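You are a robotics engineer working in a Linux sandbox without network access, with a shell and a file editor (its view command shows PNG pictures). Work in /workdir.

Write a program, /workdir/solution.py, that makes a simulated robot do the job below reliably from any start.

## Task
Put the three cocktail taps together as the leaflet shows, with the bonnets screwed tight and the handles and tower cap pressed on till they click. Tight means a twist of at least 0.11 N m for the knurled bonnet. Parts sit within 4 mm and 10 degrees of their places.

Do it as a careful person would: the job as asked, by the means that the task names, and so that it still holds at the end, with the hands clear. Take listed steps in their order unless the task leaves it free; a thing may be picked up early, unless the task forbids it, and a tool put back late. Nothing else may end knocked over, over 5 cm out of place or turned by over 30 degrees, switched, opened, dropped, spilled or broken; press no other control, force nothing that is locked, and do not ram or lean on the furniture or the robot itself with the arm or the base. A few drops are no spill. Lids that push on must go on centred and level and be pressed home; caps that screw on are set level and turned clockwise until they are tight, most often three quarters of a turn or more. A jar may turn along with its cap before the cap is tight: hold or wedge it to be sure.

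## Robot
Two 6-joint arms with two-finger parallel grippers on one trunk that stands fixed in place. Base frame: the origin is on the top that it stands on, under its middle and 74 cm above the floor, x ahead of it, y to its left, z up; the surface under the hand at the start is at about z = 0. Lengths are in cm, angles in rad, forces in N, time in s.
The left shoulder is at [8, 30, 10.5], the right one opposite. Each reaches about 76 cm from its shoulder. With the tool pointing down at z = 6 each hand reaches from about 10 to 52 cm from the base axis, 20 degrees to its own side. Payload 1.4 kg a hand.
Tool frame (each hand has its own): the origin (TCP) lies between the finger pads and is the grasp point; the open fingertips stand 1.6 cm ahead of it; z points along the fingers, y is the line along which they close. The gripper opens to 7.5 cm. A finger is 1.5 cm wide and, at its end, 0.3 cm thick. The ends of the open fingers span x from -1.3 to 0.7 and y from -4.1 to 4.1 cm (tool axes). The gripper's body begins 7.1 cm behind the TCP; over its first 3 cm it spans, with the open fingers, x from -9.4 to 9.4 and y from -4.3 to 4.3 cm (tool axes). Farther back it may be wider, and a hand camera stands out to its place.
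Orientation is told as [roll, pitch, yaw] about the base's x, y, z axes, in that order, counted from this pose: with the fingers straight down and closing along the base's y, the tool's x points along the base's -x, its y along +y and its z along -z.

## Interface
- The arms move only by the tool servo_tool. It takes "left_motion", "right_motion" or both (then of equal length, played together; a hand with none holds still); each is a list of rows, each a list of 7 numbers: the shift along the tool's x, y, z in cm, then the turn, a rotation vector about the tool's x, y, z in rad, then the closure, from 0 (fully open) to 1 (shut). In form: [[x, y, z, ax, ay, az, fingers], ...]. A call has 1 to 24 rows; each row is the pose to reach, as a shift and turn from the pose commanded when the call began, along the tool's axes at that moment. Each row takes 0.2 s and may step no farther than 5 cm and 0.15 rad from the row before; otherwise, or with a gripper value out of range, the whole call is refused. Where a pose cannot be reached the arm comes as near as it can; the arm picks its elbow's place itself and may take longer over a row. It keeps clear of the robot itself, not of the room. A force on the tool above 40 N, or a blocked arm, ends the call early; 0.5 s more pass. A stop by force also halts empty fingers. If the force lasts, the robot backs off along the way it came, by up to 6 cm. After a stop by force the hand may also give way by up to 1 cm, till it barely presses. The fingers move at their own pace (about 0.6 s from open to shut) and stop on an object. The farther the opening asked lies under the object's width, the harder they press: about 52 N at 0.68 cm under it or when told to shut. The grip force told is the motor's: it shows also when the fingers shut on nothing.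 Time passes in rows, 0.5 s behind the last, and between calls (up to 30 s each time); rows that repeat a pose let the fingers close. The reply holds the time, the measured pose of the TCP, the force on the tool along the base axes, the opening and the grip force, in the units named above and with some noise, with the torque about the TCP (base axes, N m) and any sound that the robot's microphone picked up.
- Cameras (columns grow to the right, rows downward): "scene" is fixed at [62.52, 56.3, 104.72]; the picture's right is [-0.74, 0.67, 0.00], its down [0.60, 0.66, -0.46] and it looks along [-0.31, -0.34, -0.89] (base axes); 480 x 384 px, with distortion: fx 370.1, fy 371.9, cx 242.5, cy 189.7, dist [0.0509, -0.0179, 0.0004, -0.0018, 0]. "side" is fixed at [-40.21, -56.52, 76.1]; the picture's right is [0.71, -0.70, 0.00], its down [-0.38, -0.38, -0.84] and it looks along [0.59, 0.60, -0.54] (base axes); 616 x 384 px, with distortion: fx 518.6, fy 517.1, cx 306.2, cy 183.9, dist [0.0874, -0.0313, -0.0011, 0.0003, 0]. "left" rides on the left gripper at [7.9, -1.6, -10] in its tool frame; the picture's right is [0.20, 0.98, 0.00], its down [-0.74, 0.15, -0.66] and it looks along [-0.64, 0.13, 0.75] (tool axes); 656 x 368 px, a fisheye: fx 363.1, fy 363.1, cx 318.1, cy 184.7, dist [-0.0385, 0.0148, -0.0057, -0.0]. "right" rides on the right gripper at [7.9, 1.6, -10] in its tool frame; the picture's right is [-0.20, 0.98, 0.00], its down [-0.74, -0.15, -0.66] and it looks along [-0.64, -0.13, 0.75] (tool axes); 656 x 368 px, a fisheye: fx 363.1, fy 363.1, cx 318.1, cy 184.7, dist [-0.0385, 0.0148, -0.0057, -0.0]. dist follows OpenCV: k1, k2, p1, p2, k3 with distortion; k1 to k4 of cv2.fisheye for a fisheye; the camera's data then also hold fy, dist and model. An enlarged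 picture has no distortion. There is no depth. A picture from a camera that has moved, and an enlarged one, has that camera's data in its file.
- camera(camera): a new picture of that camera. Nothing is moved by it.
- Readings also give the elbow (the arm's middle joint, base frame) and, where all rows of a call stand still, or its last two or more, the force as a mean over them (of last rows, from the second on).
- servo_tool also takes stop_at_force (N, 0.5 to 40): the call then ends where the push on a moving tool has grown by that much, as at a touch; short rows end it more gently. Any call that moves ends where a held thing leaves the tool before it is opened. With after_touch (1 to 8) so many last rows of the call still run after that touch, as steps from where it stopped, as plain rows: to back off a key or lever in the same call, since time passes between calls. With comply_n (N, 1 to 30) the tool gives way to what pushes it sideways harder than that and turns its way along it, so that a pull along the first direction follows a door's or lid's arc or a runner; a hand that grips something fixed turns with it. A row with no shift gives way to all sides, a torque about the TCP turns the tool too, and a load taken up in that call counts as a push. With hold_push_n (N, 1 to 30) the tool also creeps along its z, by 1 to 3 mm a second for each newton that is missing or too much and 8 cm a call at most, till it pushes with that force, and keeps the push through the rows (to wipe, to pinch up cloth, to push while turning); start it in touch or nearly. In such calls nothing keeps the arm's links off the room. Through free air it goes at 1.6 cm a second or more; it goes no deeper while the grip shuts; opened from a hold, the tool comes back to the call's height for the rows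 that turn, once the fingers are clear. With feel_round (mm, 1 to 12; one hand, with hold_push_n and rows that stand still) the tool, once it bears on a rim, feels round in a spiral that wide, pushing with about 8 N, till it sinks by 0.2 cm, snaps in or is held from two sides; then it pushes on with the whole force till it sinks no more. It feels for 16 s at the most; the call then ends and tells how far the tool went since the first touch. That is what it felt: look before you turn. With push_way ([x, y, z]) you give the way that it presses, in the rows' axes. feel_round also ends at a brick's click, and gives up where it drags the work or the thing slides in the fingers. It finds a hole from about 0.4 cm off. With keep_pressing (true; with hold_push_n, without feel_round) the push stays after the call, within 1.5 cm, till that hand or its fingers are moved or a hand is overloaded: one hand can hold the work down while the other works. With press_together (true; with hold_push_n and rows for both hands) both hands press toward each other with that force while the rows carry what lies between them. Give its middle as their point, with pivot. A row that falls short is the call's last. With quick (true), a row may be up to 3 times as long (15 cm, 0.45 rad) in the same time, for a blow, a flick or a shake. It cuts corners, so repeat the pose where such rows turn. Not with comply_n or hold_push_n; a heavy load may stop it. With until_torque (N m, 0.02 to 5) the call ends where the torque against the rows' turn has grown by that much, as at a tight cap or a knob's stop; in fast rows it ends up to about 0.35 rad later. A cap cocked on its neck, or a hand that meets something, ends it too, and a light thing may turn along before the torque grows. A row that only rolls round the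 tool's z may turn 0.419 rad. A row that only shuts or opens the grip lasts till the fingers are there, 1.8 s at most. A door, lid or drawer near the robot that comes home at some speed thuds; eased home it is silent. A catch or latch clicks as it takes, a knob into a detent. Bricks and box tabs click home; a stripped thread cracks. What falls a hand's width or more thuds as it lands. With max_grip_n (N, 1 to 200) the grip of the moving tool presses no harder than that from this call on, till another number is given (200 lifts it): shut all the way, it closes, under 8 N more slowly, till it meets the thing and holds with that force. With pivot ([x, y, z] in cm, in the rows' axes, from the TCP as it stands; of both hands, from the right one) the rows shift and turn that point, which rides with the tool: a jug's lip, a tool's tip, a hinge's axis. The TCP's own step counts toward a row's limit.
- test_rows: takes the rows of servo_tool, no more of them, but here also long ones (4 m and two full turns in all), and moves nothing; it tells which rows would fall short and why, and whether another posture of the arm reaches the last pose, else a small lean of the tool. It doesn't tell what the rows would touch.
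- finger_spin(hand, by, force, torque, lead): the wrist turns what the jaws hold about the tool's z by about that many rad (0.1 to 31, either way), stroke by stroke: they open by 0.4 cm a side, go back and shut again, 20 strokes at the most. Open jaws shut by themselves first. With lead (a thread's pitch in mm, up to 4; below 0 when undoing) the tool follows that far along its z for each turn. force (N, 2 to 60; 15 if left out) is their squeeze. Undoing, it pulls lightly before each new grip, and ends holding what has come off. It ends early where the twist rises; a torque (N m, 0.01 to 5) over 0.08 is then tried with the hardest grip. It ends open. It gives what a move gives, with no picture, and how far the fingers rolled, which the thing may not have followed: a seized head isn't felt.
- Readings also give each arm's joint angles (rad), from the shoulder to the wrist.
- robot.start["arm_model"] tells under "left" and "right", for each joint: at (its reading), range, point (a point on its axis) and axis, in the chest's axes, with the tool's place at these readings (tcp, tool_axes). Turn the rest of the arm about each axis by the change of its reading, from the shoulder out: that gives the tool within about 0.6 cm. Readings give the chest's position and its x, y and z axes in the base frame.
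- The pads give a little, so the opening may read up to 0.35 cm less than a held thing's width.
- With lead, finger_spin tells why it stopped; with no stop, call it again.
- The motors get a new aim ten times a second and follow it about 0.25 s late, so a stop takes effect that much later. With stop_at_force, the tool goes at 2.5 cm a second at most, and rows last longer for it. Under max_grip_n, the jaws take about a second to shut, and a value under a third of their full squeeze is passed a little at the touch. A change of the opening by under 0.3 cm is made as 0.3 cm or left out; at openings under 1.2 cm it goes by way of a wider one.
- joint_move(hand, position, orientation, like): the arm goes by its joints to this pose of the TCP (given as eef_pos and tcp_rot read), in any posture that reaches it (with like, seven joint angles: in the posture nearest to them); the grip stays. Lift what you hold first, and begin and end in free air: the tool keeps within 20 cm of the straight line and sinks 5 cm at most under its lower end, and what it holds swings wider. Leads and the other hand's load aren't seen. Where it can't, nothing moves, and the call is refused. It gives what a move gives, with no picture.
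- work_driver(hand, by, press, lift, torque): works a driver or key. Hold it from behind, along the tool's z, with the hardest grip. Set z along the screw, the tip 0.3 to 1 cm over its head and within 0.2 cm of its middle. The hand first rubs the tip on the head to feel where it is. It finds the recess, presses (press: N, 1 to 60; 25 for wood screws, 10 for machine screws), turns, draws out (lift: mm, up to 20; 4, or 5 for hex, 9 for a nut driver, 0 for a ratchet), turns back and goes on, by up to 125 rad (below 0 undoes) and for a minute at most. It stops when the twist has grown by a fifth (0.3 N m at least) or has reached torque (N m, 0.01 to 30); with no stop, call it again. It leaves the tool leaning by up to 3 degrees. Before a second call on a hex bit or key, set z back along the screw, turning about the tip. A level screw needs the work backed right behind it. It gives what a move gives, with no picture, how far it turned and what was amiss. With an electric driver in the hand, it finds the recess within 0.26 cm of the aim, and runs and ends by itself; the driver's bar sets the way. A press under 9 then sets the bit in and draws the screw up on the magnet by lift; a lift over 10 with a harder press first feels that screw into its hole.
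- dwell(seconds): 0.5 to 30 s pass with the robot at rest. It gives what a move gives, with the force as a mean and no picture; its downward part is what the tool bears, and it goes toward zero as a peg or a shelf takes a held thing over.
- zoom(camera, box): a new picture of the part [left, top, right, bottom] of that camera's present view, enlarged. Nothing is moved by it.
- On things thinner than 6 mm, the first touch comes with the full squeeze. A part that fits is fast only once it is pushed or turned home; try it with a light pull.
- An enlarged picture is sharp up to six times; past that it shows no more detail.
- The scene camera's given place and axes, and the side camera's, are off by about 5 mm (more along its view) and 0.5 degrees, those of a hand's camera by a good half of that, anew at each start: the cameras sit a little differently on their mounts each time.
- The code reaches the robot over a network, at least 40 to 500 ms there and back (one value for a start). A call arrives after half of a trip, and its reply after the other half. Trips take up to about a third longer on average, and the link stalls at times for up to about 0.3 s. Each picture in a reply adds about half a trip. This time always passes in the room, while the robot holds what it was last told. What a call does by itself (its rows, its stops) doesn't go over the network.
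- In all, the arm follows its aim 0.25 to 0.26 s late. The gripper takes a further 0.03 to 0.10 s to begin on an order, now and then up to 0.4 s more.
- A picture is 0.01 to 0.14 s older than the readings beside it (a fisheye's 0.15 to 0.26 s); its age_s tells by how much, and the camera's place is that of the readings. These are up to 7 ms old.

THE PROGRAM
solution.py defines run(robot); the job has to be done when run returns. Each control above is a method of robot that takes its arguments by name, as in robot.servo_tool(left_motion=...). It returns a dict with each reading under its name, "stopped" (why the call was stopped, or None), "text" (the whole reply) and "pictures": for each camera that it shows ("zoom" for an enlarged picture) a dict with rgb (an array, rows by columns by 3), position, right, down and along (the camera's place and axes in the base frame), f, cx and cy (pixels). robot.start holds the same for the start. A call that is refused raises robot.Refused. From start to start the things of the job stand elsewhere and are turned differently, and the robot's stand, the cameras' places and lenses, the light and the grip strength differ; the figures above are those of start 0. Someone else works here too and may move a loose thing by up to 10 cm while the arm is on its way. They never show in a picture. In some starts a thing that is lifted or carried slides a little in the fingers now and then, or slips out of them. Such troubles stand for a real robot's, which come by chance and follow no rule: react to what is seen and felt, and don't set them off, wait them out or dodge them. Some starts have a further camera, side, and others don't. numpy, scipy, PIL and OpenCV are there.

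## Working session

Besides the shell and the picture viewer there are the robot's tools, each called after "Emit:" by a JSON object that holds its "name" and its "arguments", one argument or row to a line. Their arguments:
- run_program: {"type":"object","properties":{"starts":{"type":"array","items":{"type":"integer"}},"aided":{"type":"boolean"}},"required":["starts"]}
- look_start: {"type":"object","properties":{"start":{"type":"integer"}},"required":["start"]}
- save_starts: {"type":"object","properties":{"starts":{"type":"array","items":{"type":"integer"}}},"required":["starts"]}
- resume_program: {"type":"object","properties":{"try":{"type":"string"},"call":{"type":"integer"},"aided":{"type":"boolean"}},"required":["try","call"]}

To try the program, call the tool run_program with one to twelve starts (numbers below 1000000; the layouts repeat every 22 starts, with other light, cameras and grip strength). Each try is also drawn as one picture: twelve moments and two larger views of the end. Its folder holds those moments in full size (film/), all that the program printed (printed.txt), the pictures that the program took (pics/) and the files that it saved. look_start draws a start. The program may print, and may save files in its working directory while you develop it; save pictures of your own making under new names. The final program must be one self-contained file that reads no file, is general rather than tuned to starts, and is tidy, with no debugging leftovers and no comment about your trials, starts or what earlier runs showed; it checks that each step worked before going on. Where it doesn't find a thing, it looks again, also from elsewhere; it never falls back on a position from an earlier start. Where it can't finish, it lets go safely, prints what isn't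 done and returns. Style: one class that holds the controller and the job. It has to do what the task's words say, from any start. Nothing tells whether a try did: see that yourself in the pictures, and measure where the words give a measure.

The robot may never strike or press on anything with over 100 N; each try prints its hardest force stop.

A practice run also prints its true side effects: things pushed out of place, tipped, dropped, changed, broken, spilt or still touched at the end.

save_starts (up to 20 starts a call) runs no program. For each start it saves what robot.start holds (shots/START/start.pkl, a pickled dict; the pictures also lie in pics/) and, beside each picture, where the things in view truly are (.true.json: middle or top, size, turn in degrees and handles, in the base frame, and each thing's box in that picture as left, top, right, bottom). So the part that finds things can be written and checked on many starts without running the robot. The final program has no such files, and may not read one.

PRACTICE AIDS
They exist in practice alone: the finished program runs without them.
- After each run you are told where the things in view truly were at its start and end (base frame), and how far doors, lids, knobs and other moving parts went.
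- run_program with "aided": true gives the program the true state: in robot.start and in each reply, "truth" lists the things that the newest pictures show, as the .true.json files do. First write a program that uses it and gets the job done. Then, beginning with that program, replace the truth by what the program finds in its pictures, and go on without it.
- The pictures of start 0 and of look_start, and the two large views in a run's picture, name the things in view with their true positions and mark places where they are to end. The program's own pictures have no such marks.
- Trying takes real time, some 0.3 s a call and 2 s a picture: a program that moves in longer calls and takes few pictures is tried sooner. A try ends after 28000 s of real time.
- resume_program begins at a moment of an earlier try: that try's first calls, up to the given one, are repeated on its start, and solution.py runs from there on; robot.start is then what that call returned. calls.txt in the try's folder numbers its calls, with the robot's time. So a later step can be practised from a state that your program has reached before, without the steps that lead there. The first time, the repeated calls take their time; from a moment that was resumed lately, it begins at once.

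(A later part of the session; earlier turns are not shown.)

```bash
cd /workdir && cat src/f_work.py
```

```text
    # ------------------------------------------------------------ planning

    def in_range(self, arm, poses):
        """Which of some tool poses the arm's joints about allow."""
        q = solve_joints(inv(self.foot(arm, arm.flaws)) @ poses)
        return np.flatnonzero(((q > LIMITS[0] - 0.15) & (q < LIMITS[1] + 0.15)).all(1))

    def freedom(self, arm, poses, width, but, lifts):
        """Rates tool poses by the room about the arm, there and with the hand raised and drawn back."""
        rating, near = np.full(len(poses), -9.0), self.in_range(arm, poses)
        q = self.joints_for(arm, np.array([shift(z=up) @ poses[near] @ shift(z=-back) for up, back in lifts]))
        ok = ((q > LIMITS[0]) & (q < LIMITS[1])).all((0, 2)) & ~near_any(q, arm.barred).any(0)
        if ok.any():
            gap = self.gaps(arm, q[:, ok].reshape(-1, 6), width, but=but, finesse=12, alone=True).min(0)
            strain = np.square(2 * (q[0, ok] - LIMITS.mean(0)) / (LIMITS[1] - LIMITS[0])) @ [0.2, 0.2, 0.2, 0, 0.5, 0.4]
            gap = gap.reshape(len(lifts), -1).min(0)
            rating[near[ok]] = np.where(gap > 0.3, 1 + np.minimum(gap, 2.5) - 0.5 * strain, gap - 0.3)
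        return rating

    def grips(self, arm, thing, at, holds, setting=False):
        """For each hold, the rating and the pose of the best way to apply it to a thing at a pose."""
        part = PARTS[thing.kind]
        ats = at[None] if thing.kind in FLAT else alike(thing.kind, at)
        aside = setting and part.aside and at[2, 3] > 0.3
        poses = np.array([ats @ shift(*(part.aside * hold.out + part.depth * Z) * bool(aside)) @ hold.pose
                          for hold in holds])
        openings, ratings = np.array([hold.opening for hold in holds]), np.zeros(poses.shape[:2])
        for opening in np.unique(openings):
            same = openings == opening
            ratings[same] = self.freedom(arm, np.vstack(poses[same]), opening, [thing],
                                         [(0, 0), (part.lift, 0), (2, 3)]).reshape(-1, len(ats))
        return ratings.max(1), poses[np.arange(len(holds)), ratings.argmax(1)]

    def clear_spots(self, thing, rests):
        """Free places on the table where a thing can be laid in any of these ways."""
        others = [other for other in self.things if other is not thing]
        spots = apply(self.stand, [(x, y, 0) for x in (22, 32, 42) for y in range(-48, 49, 12)]) * [1, 1, 0]
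        places = [shift(*spot) @ turn(2, a * DEG) @ rest for spot in spots for rest in rests
                  for a in ((0,) if is_round(thing.kind, rest) else range(0, 360, 90))]
        around = [np.vstack([apply(place, HULLS[thing.kind]) + 3 * way for way in (X, -X, Y, -Y, 0 * X)])
                  for place in places]
        return [place for place, points in zip(places, around)
                if (points[:, :2] > TABLE[0] + 3).all() and not self.occupied(points, others).any()]

    def raised_spots(self, thing):
        """Free places on the rack for a small upright thing. There a hand can take it from a flatter angle."""
        if thing.kind not in ("bush", "bonnet") or thing.pose[2, 2] < 0.7:
            return []
        places = [rack.pose @ shift(x, y, TOPS["rack"]) for rack in self.things if rack.kind == "rack"
                  for x, y in product((-5.5, -2.8, 2.8, 5.5), (-8.5, -3.5, 3.5, 8.5))]
        return [place for place in places
                if distance(apply(place, HULLS[thing.kind]) + 0.6 * Z, self.solids([thing])).min() > 0.5]

    def stations(self, thing):
        """Free places where a thing can be set down to be taken anew."""
        rests = RESTS[thing.kind][:2 if thing.pose[2, 2] < 0.7 else 1]
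        if thing.kind in ("cap", "bonnet") and thing.pose[2, 2] < -0.7:
            rests = [shift(z=0.6) @ toppled(SHAPES[thing.kind], 98 * DEG)]
        if thing.kind not in BADGES:
            return self.clear_spots(thing, rests) + self.raised_spots(thing)
        return self.clear_spots(thing, rests[1:]) + [
            place @ turn(2, a * DEG) for _, place in STEPS[3] for a in (0, 180)
            if all(other.lost or norm(other.pose[:3, 3] - place[:3, 3]) > 2 for other in self.things)]

    def plan(self, thing, goal):
        """The arm, the hold and the place for a thing's next move: its goal, or else a station on the way."""
        holds = PARTS[thing.kind].holds + (PARTS[thing.kind].rescue if thing.pose[2, 2] < 0.7 else [])
        places = [goal, goal @ turn(2, np.pi)] if thing.kind in FLAT or thing.kind in BADGES and thing.tumbled else [goal]
        goals = len(places)

        def rate(at, setting=False):
            return np.array([self.grips(arm, thing, at, holds, setting)[0] for arm in self.arms])

        def worth(take, put):
            least = np.minimum(take, put)
            return np.where(least > 0, least + 0.1 * np.maximum(take, put) - [hold.cost for hold in holds], -99)

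        take, tables = rate(thing.pose), np.array([rate(place, True) for place in places])
        if worth(take, tables).max() < 1.2 and min(take.max(), tables.max()) > 0:
            places += self.stations(thing)
            tables = np.array([*tables, *map(rate, places[goals:])])
        onward = np.where(np.arange(len(places)) < goals, 99.0, -99.0)
        links = np.array([worth(table, tables).max((1, 2)) for table in tables])
        for _ in range(3):
            onward = np.maximum(onward, np.minimum(links, onward).max(1) - 1.2)
        values = np.minimum(worth(take, tables) - 1.2 * (onward < 99)[:, None, None], onward[:, None, None])
        values += 0.01 * worth(take, tables) - np.array(
            [0.4 * abs(heading(inv(thing.pose) @ place)) * (thing.kind in FLAT) for place in places])[:, None, None]
        n, i, j = np.unravel_index(values.argmax(), values.shape)
        return Record(value=values.max(), thing=thing, arm=self.arms[i], hold=holds[j], place=places[n], final=n < goals)

    # ------------------------------------------------------------ taking things

    def on_tower(self, thing):
        return not thing.lost and (thing.kind == "tower" or thing.placed or thing.pose[2, 3] > 10)

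    def reach_for(self, arm, thing, pose, opening):
        """Brings the open hand near a pose at a thing and looks at it. Gives the pose as it then should be."""
        hold = inv(thing.pose) @ pose
        self.use(arm)
        self.open_to(arm, opening)
        arm.drift = np.eye(4)
        self.travel(arm, self.joints_for(arm, shift(z=2) @ pose @ shift(z=-3)))
        if self.on_tower(thing):
            self.sight_place(arm, pose[:3, 3])
            found = thing.placed or self.sight_on_tower(arm, thing)
        else:
            seen = self.inspect(arm, thing, 1.5, pose[:3, 3] if PARTS[thing.kind].aside else None, True)
            found, thing.pose = seen.sure, seen.pose if seen.sure else thing.pose
        if not found:
            thing.lost, thing.fell, thing.placed = True, thing.fell or self.on_tower(thing), False
            raise Setback("the %s is not where it was" % thing.kind)
        return thing.pose @ hold

    def fetch(self, arm, thing, hold):
        part = PARTS[thing.kind]
        pose = self.grips(arm, thing, thing.pose, [hold])[1][0]
        thing.pose = pose @ inv(hold.pose)
        pose = self.reach_for(arm, thing, pose, hold.opening)
        thing.lost = True
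        arm.barred.append(self.joints_for(arm, pose))       # till this grip has proved good
        self.approach(arm, pose, (1.8, 0.6) if hold.low else (1.8, 0.6, 0), 0.08)
        if hold.low and self.slide(arm, shift(z=-0.6) @ pose, step=0.2, stop_at_force=8):
            self.slide(arm, shift(z=0.1) @ self.tool(arm))
        thing.grip, thing.hold = inv(self.tool(arm)) @ thing.pose, hold
        self.grasp(arm, hold.width, part.squeeze)
        arm.held, thing.lost, thing.placed = thing, False, False
        pose = self.tool(arm)
        stop = self.slide(arm, shift(z=part.lift) @ pose, step=0.5, stop_at_force=22)
        if stop and ("out of reach" not in stop or (self.tool(arm) - pose)[2, 3] < part.lift - 1.6):
            self.slide(arm, pose, step=0.5, stop_at_force=10)
            arm.held, thing.lost, thing.fell = None, True, True
            raise Setback("the %s did not come up" % thing.kind)
        arm.barred.pop()

    def approach(self, arm, pose, heights, tolerance):
        """Comes down on a pose in stages, each of which takes out what the joints' friction left over."""
        if not self.within_limits(self.joints_for(arm, shift(z=heights[-1]) @ pose)):
            arm.barred.append(self.joints(arm))
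            raise Setback("a pose is out of the %s arm's reach" % arm.name)
        for height in heights:
            if self.slide(arm, shift(z=height) @ pose, step=0.5, stop_at_force=14):
                height = self.tool(arm)[2, 3] - pose[2, 3] + 0.2
                if height > heights[-1] + 0.9 and arm.held is None:
                    arm.barred.append(self.joints_for(arm, shift(z=heights[-1]) @ pose))
                    self.withdraw(arm)
                    raise Setback("something is in the %s hand's way" % arm.name)
                self.slide(arm, shift(z=height) @ pose)
                break
        pose = shift(z=height) @ pose
        for _ in range(3):
            off = (self.tool(arm) - pose)[:3, 3]
            if norm(off * [1, 1, 0.4]) < tolerance or norm(off) > 0.5:
                return
            self.slide(arm, shift(z=np.clip(off[2], -0.1, 0.1)) @ pose)

    def grasp(self, arm, width, squeeze):
        arm.squeeze = 0.0
        self.play(arm, [arm.read] * 3, max_grip_n=squeeze)
        if not self.holds_width(arm, width):
            raise Setback("the fingers closed on %.1f cm, not on %.1f cm" % (self.reply[arm.name + "_width"], width))

    def holds_width(self, arm, width):
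        return -min(0.45, width / 2) < self.reply[arm.name + "_width"] - width < 0.25

    # ------------------------------------------------------------ placing things

    def measure_grip(self, arm, roll=24):
        """Finds from a picture how a thing lies in the hand, where it may have slid down.
        Gives whether it shows."""
        thing = arm.held
        lo, hi = BOUNDS[thing.kind]
        for _ in range(2):
            pose = self.pose_of(thing)
            view = self.look(arm, apply(pose, (lo + hi) / 2), norm(hi - lo) / 2 + 0.3, [thing])
            seen = track(SHAPES[thing.kind], [shift(z=-sunk) @ pose for sunk in np.arange(0, hi[2] / 3, 0.5)], view, 0.4,
                         [0.2, 0.1, 0.2, 0.03, 0.04, 0.02], inv(thing.grip) @ shift(z=1),
                         roll=roll * self.shows_face(thing, view.pose))
            if seen.match < 0.4:
                return False
            thing.grip = inv(self.tool(arm)) @ seen.pose
            if norm((seen.pose - pose)[:3, 3]) < 0.4:
                break
        return True

    def shows_face(self, thing, eye):
        """Whether a camera has a thing before it in its full width, not a badge's edge."""
        pose = self.pose_of(thing)
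        return thing.kind not in BADGES or abs(aimed(middle_of(thing.kind, pose), eye[:3, 3])[:3, 2] @ pose[:3, 0]) > 0.3

    def sight_place(self, arm, point, but=None):
        """Takes out the arm's error near a point of the tower, from how its camera shows the tower there."""
        marks = self.things[:1] + [thing for thing in self.things[1:] if self.on_tower(thing) and thing is not but
                                   and thing is not arm.held and (thing.done if point[2] > 10 else thing.kind in FLAT)]
        view = self.look(arm, point, 10 if point[2] > 10 else 20, marks)
        for reach in (0.8, 2) if point[2] > 10 else (0.8,):
            seen = track(joined(*[(thing.pose, SHAPES[thing.kind]) for thing in marks]), [np.eye(4)], view, reach,
                         [0.4 * reach] * 3 + [0.012 if point[2] > 10 else 0.005] * 3, shift(*point))
            if seen.match > 0.55:
                arm.drift = inv(seen.pose) @ arm.drift
                return
        if point[2] > 10:
            raise Setback("the tower does not show as it should")

    def sight_on_tower(self, arm, thing):
        """Finds just how a small thing sits on the tower. Gives whether it is about where it should be."""
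        lo, hi = BOUNDS[thing.kind]
        middle = shift(*(lo + hi) / 2)
        view = self.look(arm, (thing.pose @ middle)[:3, 3], norm(hi - lo) / 2 + 2.5, [thing])
        for reach in (0.3, 1.5) if thing.kind in BADGES else (0.3,):
            seen = track(SHAPES[thing.kind], [shift(z=z) @ thing.pose for z in (0, -0.4, 0.4, 1)], view, reach,
                         [0.4 * reach, 0.4 * reach, 0.5, 0.04, 0.04, 0.01], middle, level=True)
            if seen.match > PROOF[thing.kind][0] - 0.1:
                thing.pose = seen.pose
                return True
        return False

    def face(self, thing, before=None):
        """Brings the camera of a free hand to where it shows most of a thing, away from where a camera was before.
        Gives its arm."""
        points = apply(thing.pose, HULLS[thing.kind])
        points, solids, options = points[::1 + len(points) // 40], self.solids([thing]), []
        for far, arm in product((32, 44, 56), self.arms):
            if arm is self.arms[0] and len(options) > 4:
                break
            own = moved(inv(arm.eye), fingers(7.5).solids)
            for q, eye in zip(*self.viewpoints(arm, points.mean(0), far - 12, far, alone=True)):
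                view = Record(pose=eye, f=363, middle=np.array([340, 170]), size=(680, 340), screens=solids + moved(eye, own))
                steep = min((eye[2, 3] - points[:, 2].mean()) / norm(eye[:3, 3] - points.mean(0)), 0.8)
                anew = 0 if before is None else min(norm(aimed(points.mean(0), before)[:3, 2]
                                                         - aimed(points.mean(0), eye[:3, 3])[:3, 2]), 0.5)
                options.append((shows(view, points).mean() + 0.7 * steep + anew + self.shows_face(thing, eye)
                                + self.random.uniform(0, 0.05) - norm((q - self.joints(arm)) * LEVERS) / 500, arm, q))
        if not options:
            raise Setback("no hand's camera gets to face the %s" % thing.kind)
        _, arm, q = max(options, key=lambda option: option[0])
        self.go_and_look(arm, q)
        return arm

    def sight_long(self, thing, goal):
        """Finds how the tray or the grate lies: on the rim of its place, with one side on that, or in its place.
        Gives whether it is in its place."""
        arm, rim = self.face(thing), PARTS[thing.kind].depth
        flat = levelled(thing.pose, goal[2, 3])
        poses = [flat] + [shift(z=rim) @ flat @ turn(2, a * DEG) for a in range(-12, 13, 3)]
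        for out, a in product((X, -X, Y, -Y), (-3, 0, 3)):
            overhang = max((flat[:3, 3] - goal[:3, 3]) @ flat[:3, :3] @ out, 0)
            poses.append(propped(thing.kind, flat @ turn(2, a * DEG), out, rim, overhang))
        self.sight_place(arm, goal[:3, 3], thing)
< truncated lines 251-306 >
...ose
            self.approach(arm, pose, sorted({depth + 0.5, snug + 0.5, snug + 0.25})[::-1], 0.06)
            self.lower(arm, pose)
            self.measure_grip(arm, 0)
            off = (self.pose_of(thing) - place)[:3, 3]
            if norm(off[:2]) < 0.6 and off[2] < 0.55:
                return
            self.slide(arm, shift(*(self.tool(arm) - pose)[:2, 3], depth + 0.8) @ pose, step=0.4)
        arm.barred.append(self.joints_for(arm, pose))
        raise Setback("the %s does not go in" % thing.kind)

    def lower(self, arm, pose):
        """Lowers the held thing till it bears. Where that is too early, it feels round for the hole."""
        self.slide(arm, shift(z=-0.3) @ pose, step=0.25, stop_at_force=10)
        height = self.tool(arm)[2, 3] - pose[2, 3]
        if height > 0.45:
            k = np.linspace(0, 1, 23)
            spiral = 0.4 * np.minimum(k / 0.6, (1 - k) / 0.3).clip(0, 1) * np.exp(6j * np.pi * k)
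            self.follow(arm, np.array([shift(p.real, p.imag, height - 0.5) @ pose for p in spiral]))
            self.slide(arm, shift(z=-0.3) @ pose, step=0.25, stop_at_force=10)

    def press_home(self, thing):
        """Presses on a thing's top with the shut fingers, harder and harder, till it clicks.
        The soft joints are aimed beyond their places by just so much that the push is straight down."""
        top = apply(thing.pose, Z * (BOUNDS[thing.kind][1, 2] - 0.5))
        prod = self.prod(thing, self.touches(top, -Z, 75 if thing.kind == "handle" else 20), 0 * Z)
        if prod.value < -9:
            raise Setback("no finger gets at the %s to press it" % thing.kind)
        arm = prod.arm
        pose = self.reach_for(arm, thing, prod.begin, 0)
        self.approach(arm, pose, (0, -0.4), 0.1)
        aim = slack = self.joints(arm)
        per_newton = give(aim)
        for force in range(0, 32, 4):
            height = self.tool(arm)[2, 3] - pose[2, 3]
            if self.clicked() or height < -1.3 - 0.1 * force:
                break
            last, aim = aim, aim + 4 * per_newton + self.joints_for(arm, shift(z=height) @ pose) - self.joints(arm)
            if self.shift_aim(arm, last, aim):
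                slack = aim
                break
        self.shift_aim(arm, aim, slack)
        self.withdraw(arm)
        if not self.clicked():
            raise Setback("the %s did not click" % thing.kind)

    def shift_aim(self, arm, old, new):
        """Moves the posture that the arm aims for, wherever it stands itself."""
        return self.play(arm, [*arm.read @ inv(chain(old)[6]) @ chain(spaced([old, new], 0.8))[6]])

    def clicked(self):
        return any("snap" in sound or "click" in sound for sound in self.sounds)

    def release(self, arm, pose):
        thing, arm.held = arm.held, None
        thing.pose = pose
        thing.lost = thing.fell = pose[2, 2] < 0.7
        self.open_to(arm, thing.hold.opening)
        self.withdraw(arm)

    def withdraw(self, arm):
        self.slide(arm, shift(z=2) @ self.tool(arm) @ shift(z=-3))

    # ------------------------------------------------------------ pushing the tray and the grate home

    def push_home(self, thing, goal):
        """Prods the tray or the grate till it sinks into its place. Where it lies beside that, it is lined up first."""
        part = PARTS[thing.kind]
        half = BOUNDS[thing.kind][1] - 0.5
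        for _ in range(10):
            goal = max(alike(thing.kind, goal), key=lambda M: M[:3, 0] @ thing.pose[:3, 0])
            if self.sight_long(thing, goal):
                return
            error = untwist(inv(levelled(thing.pose, 0)) @ levelled(goal, 0))[[0, 1, 5]] * [1, 1, GYRATION]
            height, slopes = thing.pose[2, 3] - goal[2, 3], thing.pose[2, :2] * half[:2]
            if height + np.abs(slopes).sum() < 0.4 and norm(error[:2]) < 0.28:
                return
            lateral = error * (np.abs(error) < max(np.abs(error[:2]).max(), 1.5))
            errors = [lateral] * int(height - np.abs(slopes).sum() > 0.3 and norm(lateral) > 0.12) + [error]
            downhill = np.r_[-0.3 * np.clip(2 * slopes / part.depth, -1, 1), 0]
            if not any(self.nudge(thing, error + downhill) for error in errors):
                break
        thing.placed = False
        raise Setback("the %s does not settle in its place" % thing.kind)

    def nudge(self, thing, error):
        """Pushes a flat thing at that of its faces which takes out most of an error (x, y, turn * GYRATION).
        Gives whether a finger got at one."""
        faces = PARTS[thing.kind].faces
        effects = np.array([np.r_[way[:2], np.cross(spot, way)[2] / GYRATION] for spot, way in faces])
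        gains = effects @ error / norm(effects, axis=1)
        best = Record(value=-99)
        for i in np.argsort(-gains):
            worth = 12 * gains[i] / gains.max()
            if gains[i] > 0.4 * gains.max() and worth + 3 > best.value:
                spot, way, _ = pushes(thing.kind, thing.pose)[i]
                prod = self.prod(thing, self.touches(spot, way), effects[i] @ error * way)
                prod.value, prod.effect = prod.value + worth, effects[i] * gains[i] / norm(effects[i])
                best = max(best, prod, key=lambda prod: prod.value)
        if best.value > 0:
            self.push(thing, best, 8)
            thing.pose = thing.pose @ shift(*best.effect[:2]) @ turn(2, best.effect[2] / GYRATION)
        return best.value > 0

    def push(self, thing, prod, force):
        """Moves a thing with the shut fingers: from its side, with some force at most, or pressing on its top."""
        arm = prod.arm
        begin = self.reach_for(arm, thing, prod.begin, 0)
        self.approach(arm, begin, (2.0, 0), 0.15)
        if prod.way[2]:
            self.slide(arm, shift(z=-1) @ begin, step=0.25, stop_at_force=force)
            q = self.joints_for(arm, line(self.tool(arm), shift(*prod.move) @ self.tool(arm)))
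            pressed = [p + 5 * give(p) for p in q]
            self.play(arm, chain(np.vstack([spaced([q[0], pressed[0]], 0.6)[1:], [pressed[0]] * 4,
                                            spaced([*pressed, q[-1]], 0.6)]))[6])
        else:
            for _ in range(2):
                if self.slide(arm, shift(*0.6 * prod.way + prod.move) @ begin, step=0.3, stop_at_force=force):
                    break
        self.slide(arm, shift(*-(0.3 + prod.way[2] ** 2) * prod.way) @ self.tool(arm))
        self.withdraw(arm)

    def pushed_on(self, thing, start, ways, arm, tried, count=4):
        """The new poses, nearest to an arm and in the open, to which one more push takes a thing from the ends
        of some ways of pushes. Spots at which it has not left its start so far count less."""
        kind, solids = thing.kind, self.solids([thing]) + self.room
        foot = self.foot(arm, arm.flaws)[:2, 3]

        def gap(pose):
            return min(distance(apply(pose, HULLS[kind]) + 0.3 * Z, solids).min(), 0)

        def promise(pose):
            headroom = distance(middle_of(kind, pose) + np.outer((3, 7, 11), Z), solids).clip(0, 7).mean()
            return headroom - max(abs(norm(apply(pose, HULLS[kind])[:, :2] - foot, axis=1).min() - 35), 10)

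        options, further = [], []
        for way in ways:
            for number, (spot, press, towards) in enumerate(pushes(kind, way.pose)):
                idle = sum(shove.number == number and norm((shove.pose - start)[:3, 3]) < 1.5 for shove in thing.shoves)
                touch = Record(way=way, spot=spot, press=press, number=number, idle=idle, prods=None)
                for toward in towards:
                    passed = islice(pushed(kind, way.pose, spot, toward), 8 if press[2] else 6 if kind in FLAT else 4)
                    free = list(takewhile(lambda pose, least=gap(way.pose) - 0.1: gap(pose) > least, passed))
                    options += [(promise(pose) - 6 * max(idle - 1, 0), pose, touch, 3 * n * toward)
                                for n, pose in enumerate(free[1::2], 1)]
        for worth, pose, touch, move in sorted(options, key=lambda option: -option[0]):
            key, thing.pose = (arm.name, *(pose[:2] * [5, 5, 5, 0.4]).round().ravel()), touch.way.pose
            if len(further) < 3 * count and key not in tried:
                touch.prods = touch.prods or self.touches(touch.spot, touch.press, 45 if touch.press[2] else 15)
                prod = self.prod(thing, touch.prods, move)
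                if prod.value > -9:
                    tried.add(key)
                    further.append(Record(
                        pose=pose, promise=worth, ease=min(touch.way.ease, prod.value + touch.press[2] - touch.idle),
                        first=touch.way.first or altered(prod, number=touch.number, pose=start, after=pose)))
        return sorted(further, key=lambda way: -way.promise - way.ease)[:count]

    def shove(self, thing, goal):
        """Makes the first of some pushes that take a thing from where no hand can grasp it to where one can."""
        start, tried = thing.pose, set()
        searches, best = [[Record(pose=start, first=None, ease=3)]] * 2, Record(value=-99)
        for _ in range(8):
            searches = [self.pushed_on(thing, start, ways, arm, tried) for arm, ways in zip(self.arms, searches)]
            for way in sum(searches, []):
                thing.pose = way.pose
                way.value = self.plan(thing, goal).value + 2 * way.ease + self.random.random()
                best = max(best, way, key=lambda way: way.value)
            if best.value > -9:
                break
        thing.pose = start
        if best.value > -9:
            thing.shoves.append(best.first)
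            self.push(thing, best.first, 20)
            thing.pose = best.first.after
        thing.lost = thing.fell = True
        if best.value < -9:
            raise Setback("no arm can carry the %s to its place" % thing.kind)

    def touches(self, spot, way, best=15):
        """For each arm, the free tool poses from which the shut fingers can press on a spot, rated by their
        room and by how near they are to the best tilt. Where they are scarce, they are sought more finely."""
        for step in (15, 6):
            tilt, yaw, roll = np.mgrid[-20:90:step * 2 / 3, 0:360:step, -60:61:step].reshape(3, -1)
            poses, found = shift(*spot) @ pointing(tilt, yaw) @ turn(0, roll * DEG) @ shift(z=-1.5), []
            for arm in self.arms:
                some = self.in_range(arm, poses)
                some = some[::1 + len(some) // 900]
                begin, above = touching(poses[some], spot - 0.6 * way, way)
                free = self.freedom(arm, begin, 0, [], [(0, 0), (2.5, 0), (2, 3)])
                cost, ok = above + (np.abs(tilt - best) + np.abs(roll))[some] / 60, free > 0
                found.append(Record(arm=arm, way=way, begin=begin[ok], free=free[ok], cost=cost[ok]))
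            if sum(len(touch.free) for touch in found) > 3:
                break
        return found

    def prod(self, thing, touches, move):
        """The best of some touches for moving a thing along."""
        best = Record(value=-99)
        for touch in touches:
            free = touch.free.copy()
            for part in np.linspace(move, 0 * move, 1 + int(norm(move) / 2.5 + 0.9)):
                poses = shift(*0.6 * touch.way + part) @ touch.begin[free > 0]
                free[free > 0] = np.minimum(free[free > 0], self.freedom(touch.arm, poses, 0, [thing], [(0, 0), (2, 3)]))
            best = max([best] + [Record(value=free[i] - touch.cost[i], arm=touch.arm, begin=touch.begin[i], way=touch.way,
                                        move=move) for i in np.flatnonzero(free > 0)], key=lambda prod: prod.value)
        return best

    # ------------------------------------------------------------ screwing

    def choose_stroke(self, thing):
        """The arm, the hold and the tool poses, a step apart, of a long clockwise stroke on a thing."""
        options = []
        for arm, hold in product(self.arms, PARTS[thing.kind].holds):
            poses = shift(*thing.pose[:3, 3]) @ turn(2, -np.arange(-24, 48) * STROKE_STEP) @ hold.pose
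            free = self.freedom(arm, poses, hold.opening, [thing], [(0, 0), (-THREAD, 0), (2, 3)]) > 1.6
            ends = np.flatnonzero(np.diff(np.r_[False, free, False])).reshape(-1, 2)
            options += [(min(b - a, 21) - 4 * hold.cost + (b - a) / 10, arm, hold, poses[a:b])
                        for a, b in ends if b - a > 4]
        if not options:
            raise Setback("no arm can turn the %s" % thing.kind)
        _, arm, hold, poses = max(options, key=lambda option: option[0])
        spare = max(len(poses) - 21, 0) // 2
        return arm, hold, poses[spare:spare + 21]

    def follow(self, arm, poses, **options):
        """Moves the tool through poses in the world, once the fingers are where they should be."""
        return self.play(arm, [arm.read, *chain(self.joints_for(arm, poses))[6]], **options)

    def stroke(self, arm, poses, axis):
        """Turns the gripped bonnet through these tool poses. Gives how many it got through, and whether it is tight."""
        stop = self.follow(arm, poses[[*range(1, len(poses)), -1]], hold_push_n=3, until_torque=0.15,
                           push_way=[*map(float, -self.tool(arm)[2, :3])])
        steps = norm(untwist(inv(poses) @ self.tool(arm))[:, 3:], axis=1).argmin()
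        if "torque" not in str(stop) or steps > len(poses) - 3:
            return steps, False
        self.follow(arm, axis @ turn(2, -np.array([3, 6, 9, 12, 12]) * DEG) @ inv(axis) @ self.tool(arm))
        return steps, True

    def screw(self, thing, goal):
        """Turns a bonnet down till two strokes running find it tight. The light grip slips before the thread can strip."""
        arm, hold, poses = self.choose_stroke(thing)
        self.reach_for(arm, thing, poses[0], hold.opening)
        self.approach(arm, poses[0], (1.5, 0), 0.1)
        turned = firm = 0
        while firm < 2 and turned < 5 * 360 * DEG:
            self.grasp(arm, hold.width, 25)
            steps, tight = self.stroke(arm, poses, shift(*goal[:3, 3]))
            firm = tight * (1 + firm * (steps < 3))
            turned += STROKE_STEP * max(steps, 2)
            poses = shift(z=-THREAD * steps * STROKE_STEP / (3.3 * 360 * DEG)) @ poses
            arm.width, arm.squeeze = hold.opening, None
            if self.follow(arm, shift(z=0.6) @ poses[[steps, *range(steps, -1, -1), 0]], stop_at_force=25):
                self.withdraw(arm)
                raise Setback("the %s hand met something as it turned back" % arm.name)
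            self.approach(arm, poses[0], (0,), 0.15)
        self.withdraw(arm)
        thing.pose = shift(z=-THREAD) @ goal
        self.sight_place(arm, goal[:3, 3])
        if firm < 2 or not self.sight_on_tower(arm, thing) or thing.pose[2, 3] > goal[2, 3] - THREAD / 2:
            raise Setback("the bonnet did not go down tight")
```

```bash
cd /workdir && sed -n 240,312p src/f_work.py
```

```text
    def sight_long(self, thing, goal):
        """Finds how the tray or the grate lies: on the rim of its place, with one side on that, or in its place.
        Gives whether it is in its place."""
        arm, rim = self.face(thing), PARTS[thing.kind].depth
        flat = levelled(thing.pose, goal[2, 3])
        poses = [flat] + [shift(z=rim) @ flat @ turn(2, a * DEG) for a in range(-12, 13, 3)]
        for out, a in product((X, -X, Y, -Y), (-3, 0, 3)):
            overhang = max((flat[:3, 3] - goal[:3, 3]) @ flat[:3, :3] @ out, 0)
            poses.append(propped(thing.kind, flat @ turn(2, a * DEG), out, rim, overhang))
        self.sight_place(arm, goal[:3, 3], thing)
        view = self.look(arm, flat[:3, 3] + Z, 16, [thing])
        seen = track(SHAPES[thing.kind], poses, view, 1.5, [0.5, 0.5, 0.2, 0.015, 0.03, 0.04], shift(z=1.5), level=True)
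        home = fit(SHAPES[thing.kind], goal, [view], [0.1, 0.1, 0.01, 0.001, 0.001, 0.01], (3, 2, 1.2, 0.9), shift(z=1.5))
        if home.match > max(PROOF[thing.kind][0] - 0.03, seen.match - 0.045):
            thing.pose = home.pose
            return True
        if seen.match < 0.6:
            thing.lost, thing.fell, thing.placed = True, True, False
            raise Setback("the %s does not show where it was put" % thing.kind)
        thing.pose = seen.pose
        return False

    def put(self, arm, place):
        """Carries the held thing to a place, sets it there and lets go."""
        thing = arm.held
        part = PARTS[thing.kind]
        place = self.grips(arm, thing, place, [thing.hold], True)[1][0] @ inv(thing.hold.pose)
        pose = place @ inv(thing.grip)
        self.use(arm)
        self.travel(arm, self.joints_for(arm, shift(z=part.lift) @ pose))
        if place[2, 3] > 10:
            self.insert(arm, place)
        else:
            if thing.kind != "tray":
                self.measure_grip(arm)
            if part.aside and place[2, 3] > 0.3:
                self.sight_place(arm, pose[:3, 3])
            pose = place @ inv(thing.grip)
            self.approach(arm, pose, (1.5, 0.5, 0.25), 0.08)
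            self.slide(arm, shift(z=-0.25) @ pose, step=0.25, stop_at_force=8)
        self.release(arm, place)

    def set_aside(self, arm):
        """Sets the held thing down on a free spot, upright if that can be."""
        thing = arm.held
        hold = altered(thing.hold, pose=inv(thing.grip))
        places = self.clear_spots(thing, RESTS[thing.kind][:2]) + self.raised_spots(thing)
        pose = max((self.grips(arm, thing, place, [hold]) for place in places),
                   key=lambda option: min(option[0][0], 2) + (option[1][0] @ thing.grip)[2, 2])[1][0]
        self.use(arm)
        self.travel(arm, self.joints_for(arm, shift(z=3) @ pose))
        self.slide(arm, shift(z=-0.3) @ pose, step=0.3, stop_at_force=10)
        self.release(arm, pose @ thing.grip)
        thing.lost = True

    def insert(self, arm, place):
        """Lowers the held thing into or onto its place. If it stays on a rim, it is tried a little nearer and farther."""
        thing = arm.held
        depth, snug = PARTS[thing.kind].depth, PARTS[thing.kind].snug
        for farther in (0, 0.15, -0.15, 0.3, -0.3):
            if not self.measure_grip(arm):
                raise Setback("the %s does not show in the hand" % thing.kind)
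            self.slide(arm, shift(z=depth + 0.8) @ place @ inv(thing.grip), step=0.4)
            self.sight_place(arm, place[:3, 3] + Z * depth)
            pose = place @ inv(thing.grip)
            pose = shift(*farther * pose[:2, 2] / norm(pose[:2, 2])) @ pose
            self.approach(arm, pose, sorted({depth + 0.5, snug + 0.5, snug + 0.25})[::-1], 0.06)
            self.lower(arm, pose)
            self.measure_grip(arm, 0)
            off = (self.pose_of(thing) - place)[:3, 3]
            if norm(off[:2]) < 0.6 and off[2] < 0.55:
                return
```

```bash
cd /workdir && cat src/g_job.py && cat src/e_look.py
```

```text
    # ------------------------------------------------------------ the job

    def next_move(self, kind, goal):
        """The best move toward a goal of any loose thing of a kind. One that sits on the tower comes first."""
        things = [thing for thing in self.things if thing.kind == kind and not (thing.done or thing.lost)]
        return max((self.plan(thing, goal) for thing in list(filter(self.on_tower, things)) or things),
                   key=lambda move: move.value, default=Record(value=-99, thing=None))

    def best_order(self, step):
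        """The order of a step's parts in which they are least in each other's way."""
        options = []
        for order in permutations(step):
            before, values = [dict(vars(thing)) for thing in self.things], []
            for kind, goal in order:
                move = self.next_move(kind, goal)
                values.append(move.value)
                if move.value > -9:
                    move.thing.pose, move.thing.done = goal, True
            for thing, state in zip(self.things, before):
                vars(thing).update(state)
            options.append((min(values) + 0.2 * sum(values), order))
            if min(values) > 2:
                break
        return max(options, key=lambda option: option[0])[1]

    def one(self, kind):
        return next(thing for thing in self.things if thing.kind == kind)

    def place_for(self, kind, goal):
        """The grate's place goes by where the tray has settled."""
        return levelled(self.one("tray").pose, goal[2, 3]) if kind == "grate" else goal

    def bring(self, kind, goal):
        """Carries a thing of a kind to its goal, by way of stations where it has to be taken anew."""
        for _ in range(16):
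            if self.piece and self.piece.placed:
                return
            for thing in self.missing(["stocked rack", kind]):
                if thing.lost:
                    self.find_again(thing)
            if not any(arm.held for arm in self.arms):
                move = self.next_move(kind, self.place_for(kind, goal))
                self.piece = move.thing
                if move.value < -9:
                    if any(arm.barred for arm in self.arms):
                        self.unbar()
                    elif self.piece:
                        self.shove(self.piece, goal)
                    continue
                if kind == "grate" and self.piece.shoves:       # the hand has passed close by the tray
                    self.piece.shoves = []
                    self.push_home(self.one("tray"), STEPS[0][0][1])
                    continue
                self.piece.move = move
                self.fetch(move.arm, move.thing, move.hold)
            self.sounds, move = [], self.piece.move
            self.put(move.arm, move.place)
            self.piece.placed = move.final
        raise Setback("the %s does not get to its place" % kind)

    def check_seat(self, thing, goal):
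        """Makes sure that a small thing sits in its place."""
        near = [arm for arm in self.arms if norm((self.tool(arm) - goal)[:3, 3]) < 15
                and self.shows_face(thing, self.tool(arm) @ arm.eye)]
        for arm in near + [None]:
            arm = arm or self.face(thing)
            self.sight_place(arm, goal[:3, 3] + Z * PARTS[thing.kind].depth)
            if self.sight_on_tower(arm, thing):
                break
        else:
            thing.lost, thing.fell, thing.placed = True, True, False
            raise Setback("the %s does not show in its place" % thing.kind)
        off = middle_of(thing.kind, thing.pose) - middle_of(thing.kind, goal)
        if off[2] > 0.7 or norm(off[:2]) > 0.6 or thing.pose[2, 2] < np.cos(12 * DEG):
            thing.placed = False
            raise Setback("the %s has not sunk into its place" % thing.kind)
        thing.pose = goal

    def fasten(self, thing, goal):
        part = PARTS[thing.kind]
        if part.aside:
            self.push_home(thing, self.place_for(thing.kind, goal))
        else:
            self.check_seat(thing, goal)
            if thing.kind == "bonnet":
                self.screw(thing, goal)
            if part.click and not self.clicked():
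                self.press_home(thing)
            thing.pose = shift(z=-THREAD * (thing.kind == "bonnet")) @ goal
        thing.done = True

    def free_hands(self, loaded_too):
        for arm in self.arms:
            if arm.held is None and arm.squeeze is not None:
                self.open_to(arm, min(max(arm.width, self.reply[arm.name + "_width"] + 1), 7.5))
                self.withdraw(arm)
            elif arm.held and loaded_too:
                self.set_aside(arm)

    def mount(self, kind, goal):
        """Brings a thing of a kind to its goal and makes it fast there."""
        self.unbar()

        def attempt(n):
            self.free_hands(n % 3 == 2)
            self.bring(kind, goal)
            self.fasten(self.piece, goal)

        if not self.persist(attempt, 12):
            raise Setback("the %s could not be mounted" % kind)
        self.piece = None
        self.todo = [(k, place) for k, place in self.todo if k != kind or norm((place - goal)[:3, 3]) > 2]

    def unbar(self):
        for arm in self.arms:
            arm.barred = []

    def persist(self, attempt, times):
        """Makes numbered attempts till one gets through. Gives whether one did."""
        for n in range(times):
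            unseen = list(self.unseen)
            try:
                attempt(n)
                return True
            except TROUBLES as trouble:
                self.unseen = unseen
                self.report(trouble)
        return False

    def report(self, trouble):
        print("Setback:", trouble)

    def get_ready(self, attempt):
        """Draws the arms back, each time to another side, and finds the tower."""
        for arm in self.arms:
            q, goal = self.joints(arm), self.parking(arm) * [1 - attempt, 1, 1, 1, 1, 1]
            self.swing(arm, [q, np.r_[q[0], goal[1:]], goal])
        self.find_tower()

    def assemble(self, attempt):
        for step in STEPS:
            for kind, goal in self.best_order(step):
                self.mount(kind, goal)

    def stand_back(self, attempt):
        """Sets down what a hand still holds, at last just where it is, and takes both hands clear."""
        for arm in self.arms:
            if arm.held and attempt > 1:
                self.slide(arm, shift(z=-self.pose_of(arm.held)[2, 3]) @ self.tool(arm), stop_at_force=10)
                self.release(arm, self.pose_of(arm.held))
        self.free_hands(True)
        self.use(None)

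    def work(self):
        if self.persist(self.get_ready, 3) and self.persist(self.survey, 4):
            self.persist(self.assemble, 1)
        self.persist(self.stand_back, 4)
        if self.todo:
            print("Not done:", ", ".join(kind + " badge" * (kind in BADGES) for kind, _ in self.todo))
        else:
            print("All parts are mounted.")


def run(robot):
    TapAssembly(robot).work()

    # ------------------------------------------------------------ looking

    def zoom(self, camera, middle, reach):
        size = np.array(camera.lens["rgb"].shape[1::-1])
        middle = np.clip(np.array([camera.lens["cx"], camera.lens["cy"]]) + middle, 30, size - 30)
        box = np.r_[np.maximum(middle - reach, 0), np.minimum(middle + reach, size)]
        view = make_view(self.call("zoom", camera=camera.name, box=[float(v) for v in box])["pictures"]["zoom"])
        view.camera = camera
        return view

    def snap(self, arm, point, half):
        """An enlarged picture by the arm's camera that takes in half a width about a point in the world."""
        x, y, z = apply(inv(self.tool(arm) @ arm.eye), point)
        f, r = arm.lens["f"], np.hypot(x, y)
        angle = np.arctan2(r, z)
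        angle *= 1 + sum(k * angle ** (2 * i + 2) for i, k in enumerate(arm.lens["dist"]))
        view = self.zoom(arm, f * angle * np.array([x, y]) / r, max(45, f * np.arctan2(half, np.hypot(r, z))))
        view.pose, view.joints = self.tool(arm) @ arm.eye, self.joints(arm)
        return view

    def look(self, camera, point, half, but=()):
        """The same by any camera, with all that may hide something in the picture."""
        if camera.name in SIDE:
            view = self.snap(camera, point, half)
        else:
            x, y, z = apply(inv(camera.pose), point)
            scale = camera.lens["f"] / z
            view = self.zoom(camera, np.array([x, y]) * scale, max(35, half * scale))
            view.pose = camera.pose
        view.screens = self.solids(but)
        for arm in self.arms:
            F = self.frames(arm, self.joints(arm))
            ends = [F[i][:3, 3] for i in range(5)] + [apply(F[6], (-4.35, 0, -7))]
            view.screens += [rod(a, b, 3.8, 6) for a, b in zip(ends, ends[1:3 if arm is camera else None])]
            bracket = [rod((0, 0, -12), (10.5, -1.8 * SIDE[arm.name], -11), 2.5, 6)] * (arm is not camera)
            view.screens += moved(F[6], fingers(self.reply[arm.name + "_width"]).solids + bracket)
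        return view

    def pose_of(self, thing):
        return next((self.tool(arm) @ thing.grip for arm in self.arms if arm.held is thing), thing.pose)

    def viewpoints(self, arm, point, near, far, gap=2.5, count=4000, alone=False):
        """Free postures in which the arm's camera has a point before it, and where the camera then is."""
        tilt, yaw, roll, u, v, depth = self.random.uniform((-25, 0, -25, -0.25, -0.35, near),
                                                           (65, 360, 25, 0.25, 0.05, far), (count, 6)).T
        rays = np.c_[u, v, np.ones(count)]
        poses = pointing(tilt, yaw) @ turn(0, roll * DEG)
        in_tool = apply(arm.eye, rays * (depth / norm(rays, axis=1))[:, None])
        poses[:, :3, 3] = point - (poses[:, :3, :3] @ in_tool[..., None])[..., 0]
        q = self.joints_for(arm, poses)
        ok = (self.gaps(arm, q, 7.5, arm.held, alone=alone).min(0) > gap) & ~near_any(q, arm.barred)
        return q[ok], poses[ok] @ arm.eye

    def parking(self, arm):
        return np.array([0.35 * SIDE[arm.name], -0.55, 1.55, 1.55, 0.0, 0.0])

    def use(self, arm):
        """Takes the other arm out of the way."""
        for other in self.arms:
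            if other is not arm and np.abs(self.joints(other) - self.parking(other)).max() > 0.1:
                self.travel(other, self.parking(other))
                other.drift = np.eye(4)

    def find_tower(self):
        """Sets the world frame on the tower, as the room's cameras show it."""
        views, tower = [self.zoom(camera, 0, 999) for camera in self.cameras], SHAPES["tower"]
        poses = [shift(x, y) @ turn(2, a * DEG) for x in (25, 55) for y in (-30, 0, 30) for a in range(0, 360, 12)]
        close = [search(tower, [M @ turn(2, a * DEG) for a in range(-9, 10, 3)], views, square(2.5, 0.5), 0.5)[0]
                 for _, M, _ in search(tower, poses, views, square(15, 1.5), 1.5, 4, 6)]
        M = max(close, key=lambda found: found[0])[1]
        seen = [fit(tower, M, [view], [1, 1, 0.7, 0.01, 0.01, 0.03], (3, 2, 1, 0.8)) for view in views]
        if max(s.match for s in seen) < 0.5:
            raise Setback("the tower was not found")
        self.stand = inv(levelled(max(seen, key=lambda s: s.match).pose, 0))
        for camera, view, s in zip(self.cameras, views, seen):
            camera.pose = (inv(s.pose) if s.match > 0.5 else self.stand) @ view.pose
        self.things = [thing_at("tower", np.eye(4))] + [
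            thing_at(kind, None) for kind in (*LIKELY, "bush", "bush", "bonnet", "bonnet")]
        self.room = [np.array([[-1.0, 0, 0, -TABLE[1][0]]]), np.array([[0, -1.0, 0, -TABLE[1][1]]])] \
            + moved(self.stand, [cone(4.5, 0, 4.5, 10), rod((0, 0, 7), (-25, 0, 66), 3)] + [
                S for y in (30, -30) for S in moved(shift(6, y), [cone(4, 0, 6.5, 16), block((-3.6, -10, 0), (3.6, 10, 0.2))])])

    def gauge_camera(self, arm):
        """Finds how the camera sits on its mount, from its own fingers."""
        for _ in range(3):
            view = self.snap(arm, apply(self.tool(arm), (0, 0, -0.8)), 7)
            view.pose = arm.eye
            seen = fit(fingers(self.reply[arm.name + "_width"]), np.eye(4), [view], [0.3] * 3 + [0.005] * 3,
                       (16, 10, 6, 3, 1.5, 0.8), arm.eye)
            if seen.match > 0.7:
                arm.eye = inv(seen.pose) @ arm.eye
                return
            self.swing(arm, [self.joints(arm), self.joints(arm) - [0, 0, 0, 0.15, 0, 0]])
        raise Setback("the %s hand's camera does not show its fingers" % arm.name)

    def sight_tower(self, arm):
        """Takes a picture of the whole tower and learns the arm's flaws from it."""
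        tower, pivot = SHAPES["tower"], shift(-7, 0, 10)
        view = self.look(arm, pivot[:3, 3], 22, self.things[:1])
        ray = pivot[:3, 3] - view.pose[:3, 3]
        ray /= norm(ray)
        across = np.cross(ray, Z) / norm(np.cross(ray, Z))
        offsets = square(6, 0.6) @ [across, np.cross(ray, across), ray]
        starts = []
        for roll, depth in product((-6, -3, 0, 3, 6), (-1.5, 0, 1.5)):
            M = pivot @ twist(np.r_[depth * ray, roll * DEG * ray]) @ inv(pivot)
            table = scores(tower, M, [view], offsets, 0.6)
            starts.append((table.max(), shift(*offsets[table.argmax()]) @ M))
        starts.sort(key=lambda s: -s[0])
        seen = max((fit(tower, M, [view], [2] * 3 + [0.1] * 3, (8, 5, 3, 2, 1.2, 0.8), pivot) for _, M in starts[:4]),
                   key=lambda s: s.match)
        if seen.match > 0.72:
            seen.pose = seen.pose @ pivot
            self.learn(arm, view, seen, pivot, [0.05] * 3 + [0.002] * 3)
        return seen.match > 0.72

    def gauge_arm(self, arm):
        """Looks at the tower from postures that differ much, to learn where the hand truly is."""
        self.use(arm)
        q, eyes = self.viewpoints(arm, (-7, 0, 11), 24, 42, gap=4.5)
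        q = q[eyes[:, 2, 3] > 22]
        far = 200 - norm((q - self.joints(arm)) * LEVERS, axis=1)
        for n in range(min(8, len(q))):
            goal = q[far.argmax()]
            self.travel(arm, goal)
            if self.sight_tower(arm):
                self.search_views(self.panoramas([*self.cameras, arm]), ["leaflet"], False)
            if len(arm.sights) >= 4:
                return
            far = np.minimum(far if n else np.inf, norm((q - goal) * [1, 1, 1, 1, 1, 0.5], axis=1))
        if len(arm.sights) < 2:
            raise Setback("the %s hand's camera does not find the tower" % arm.name)
```

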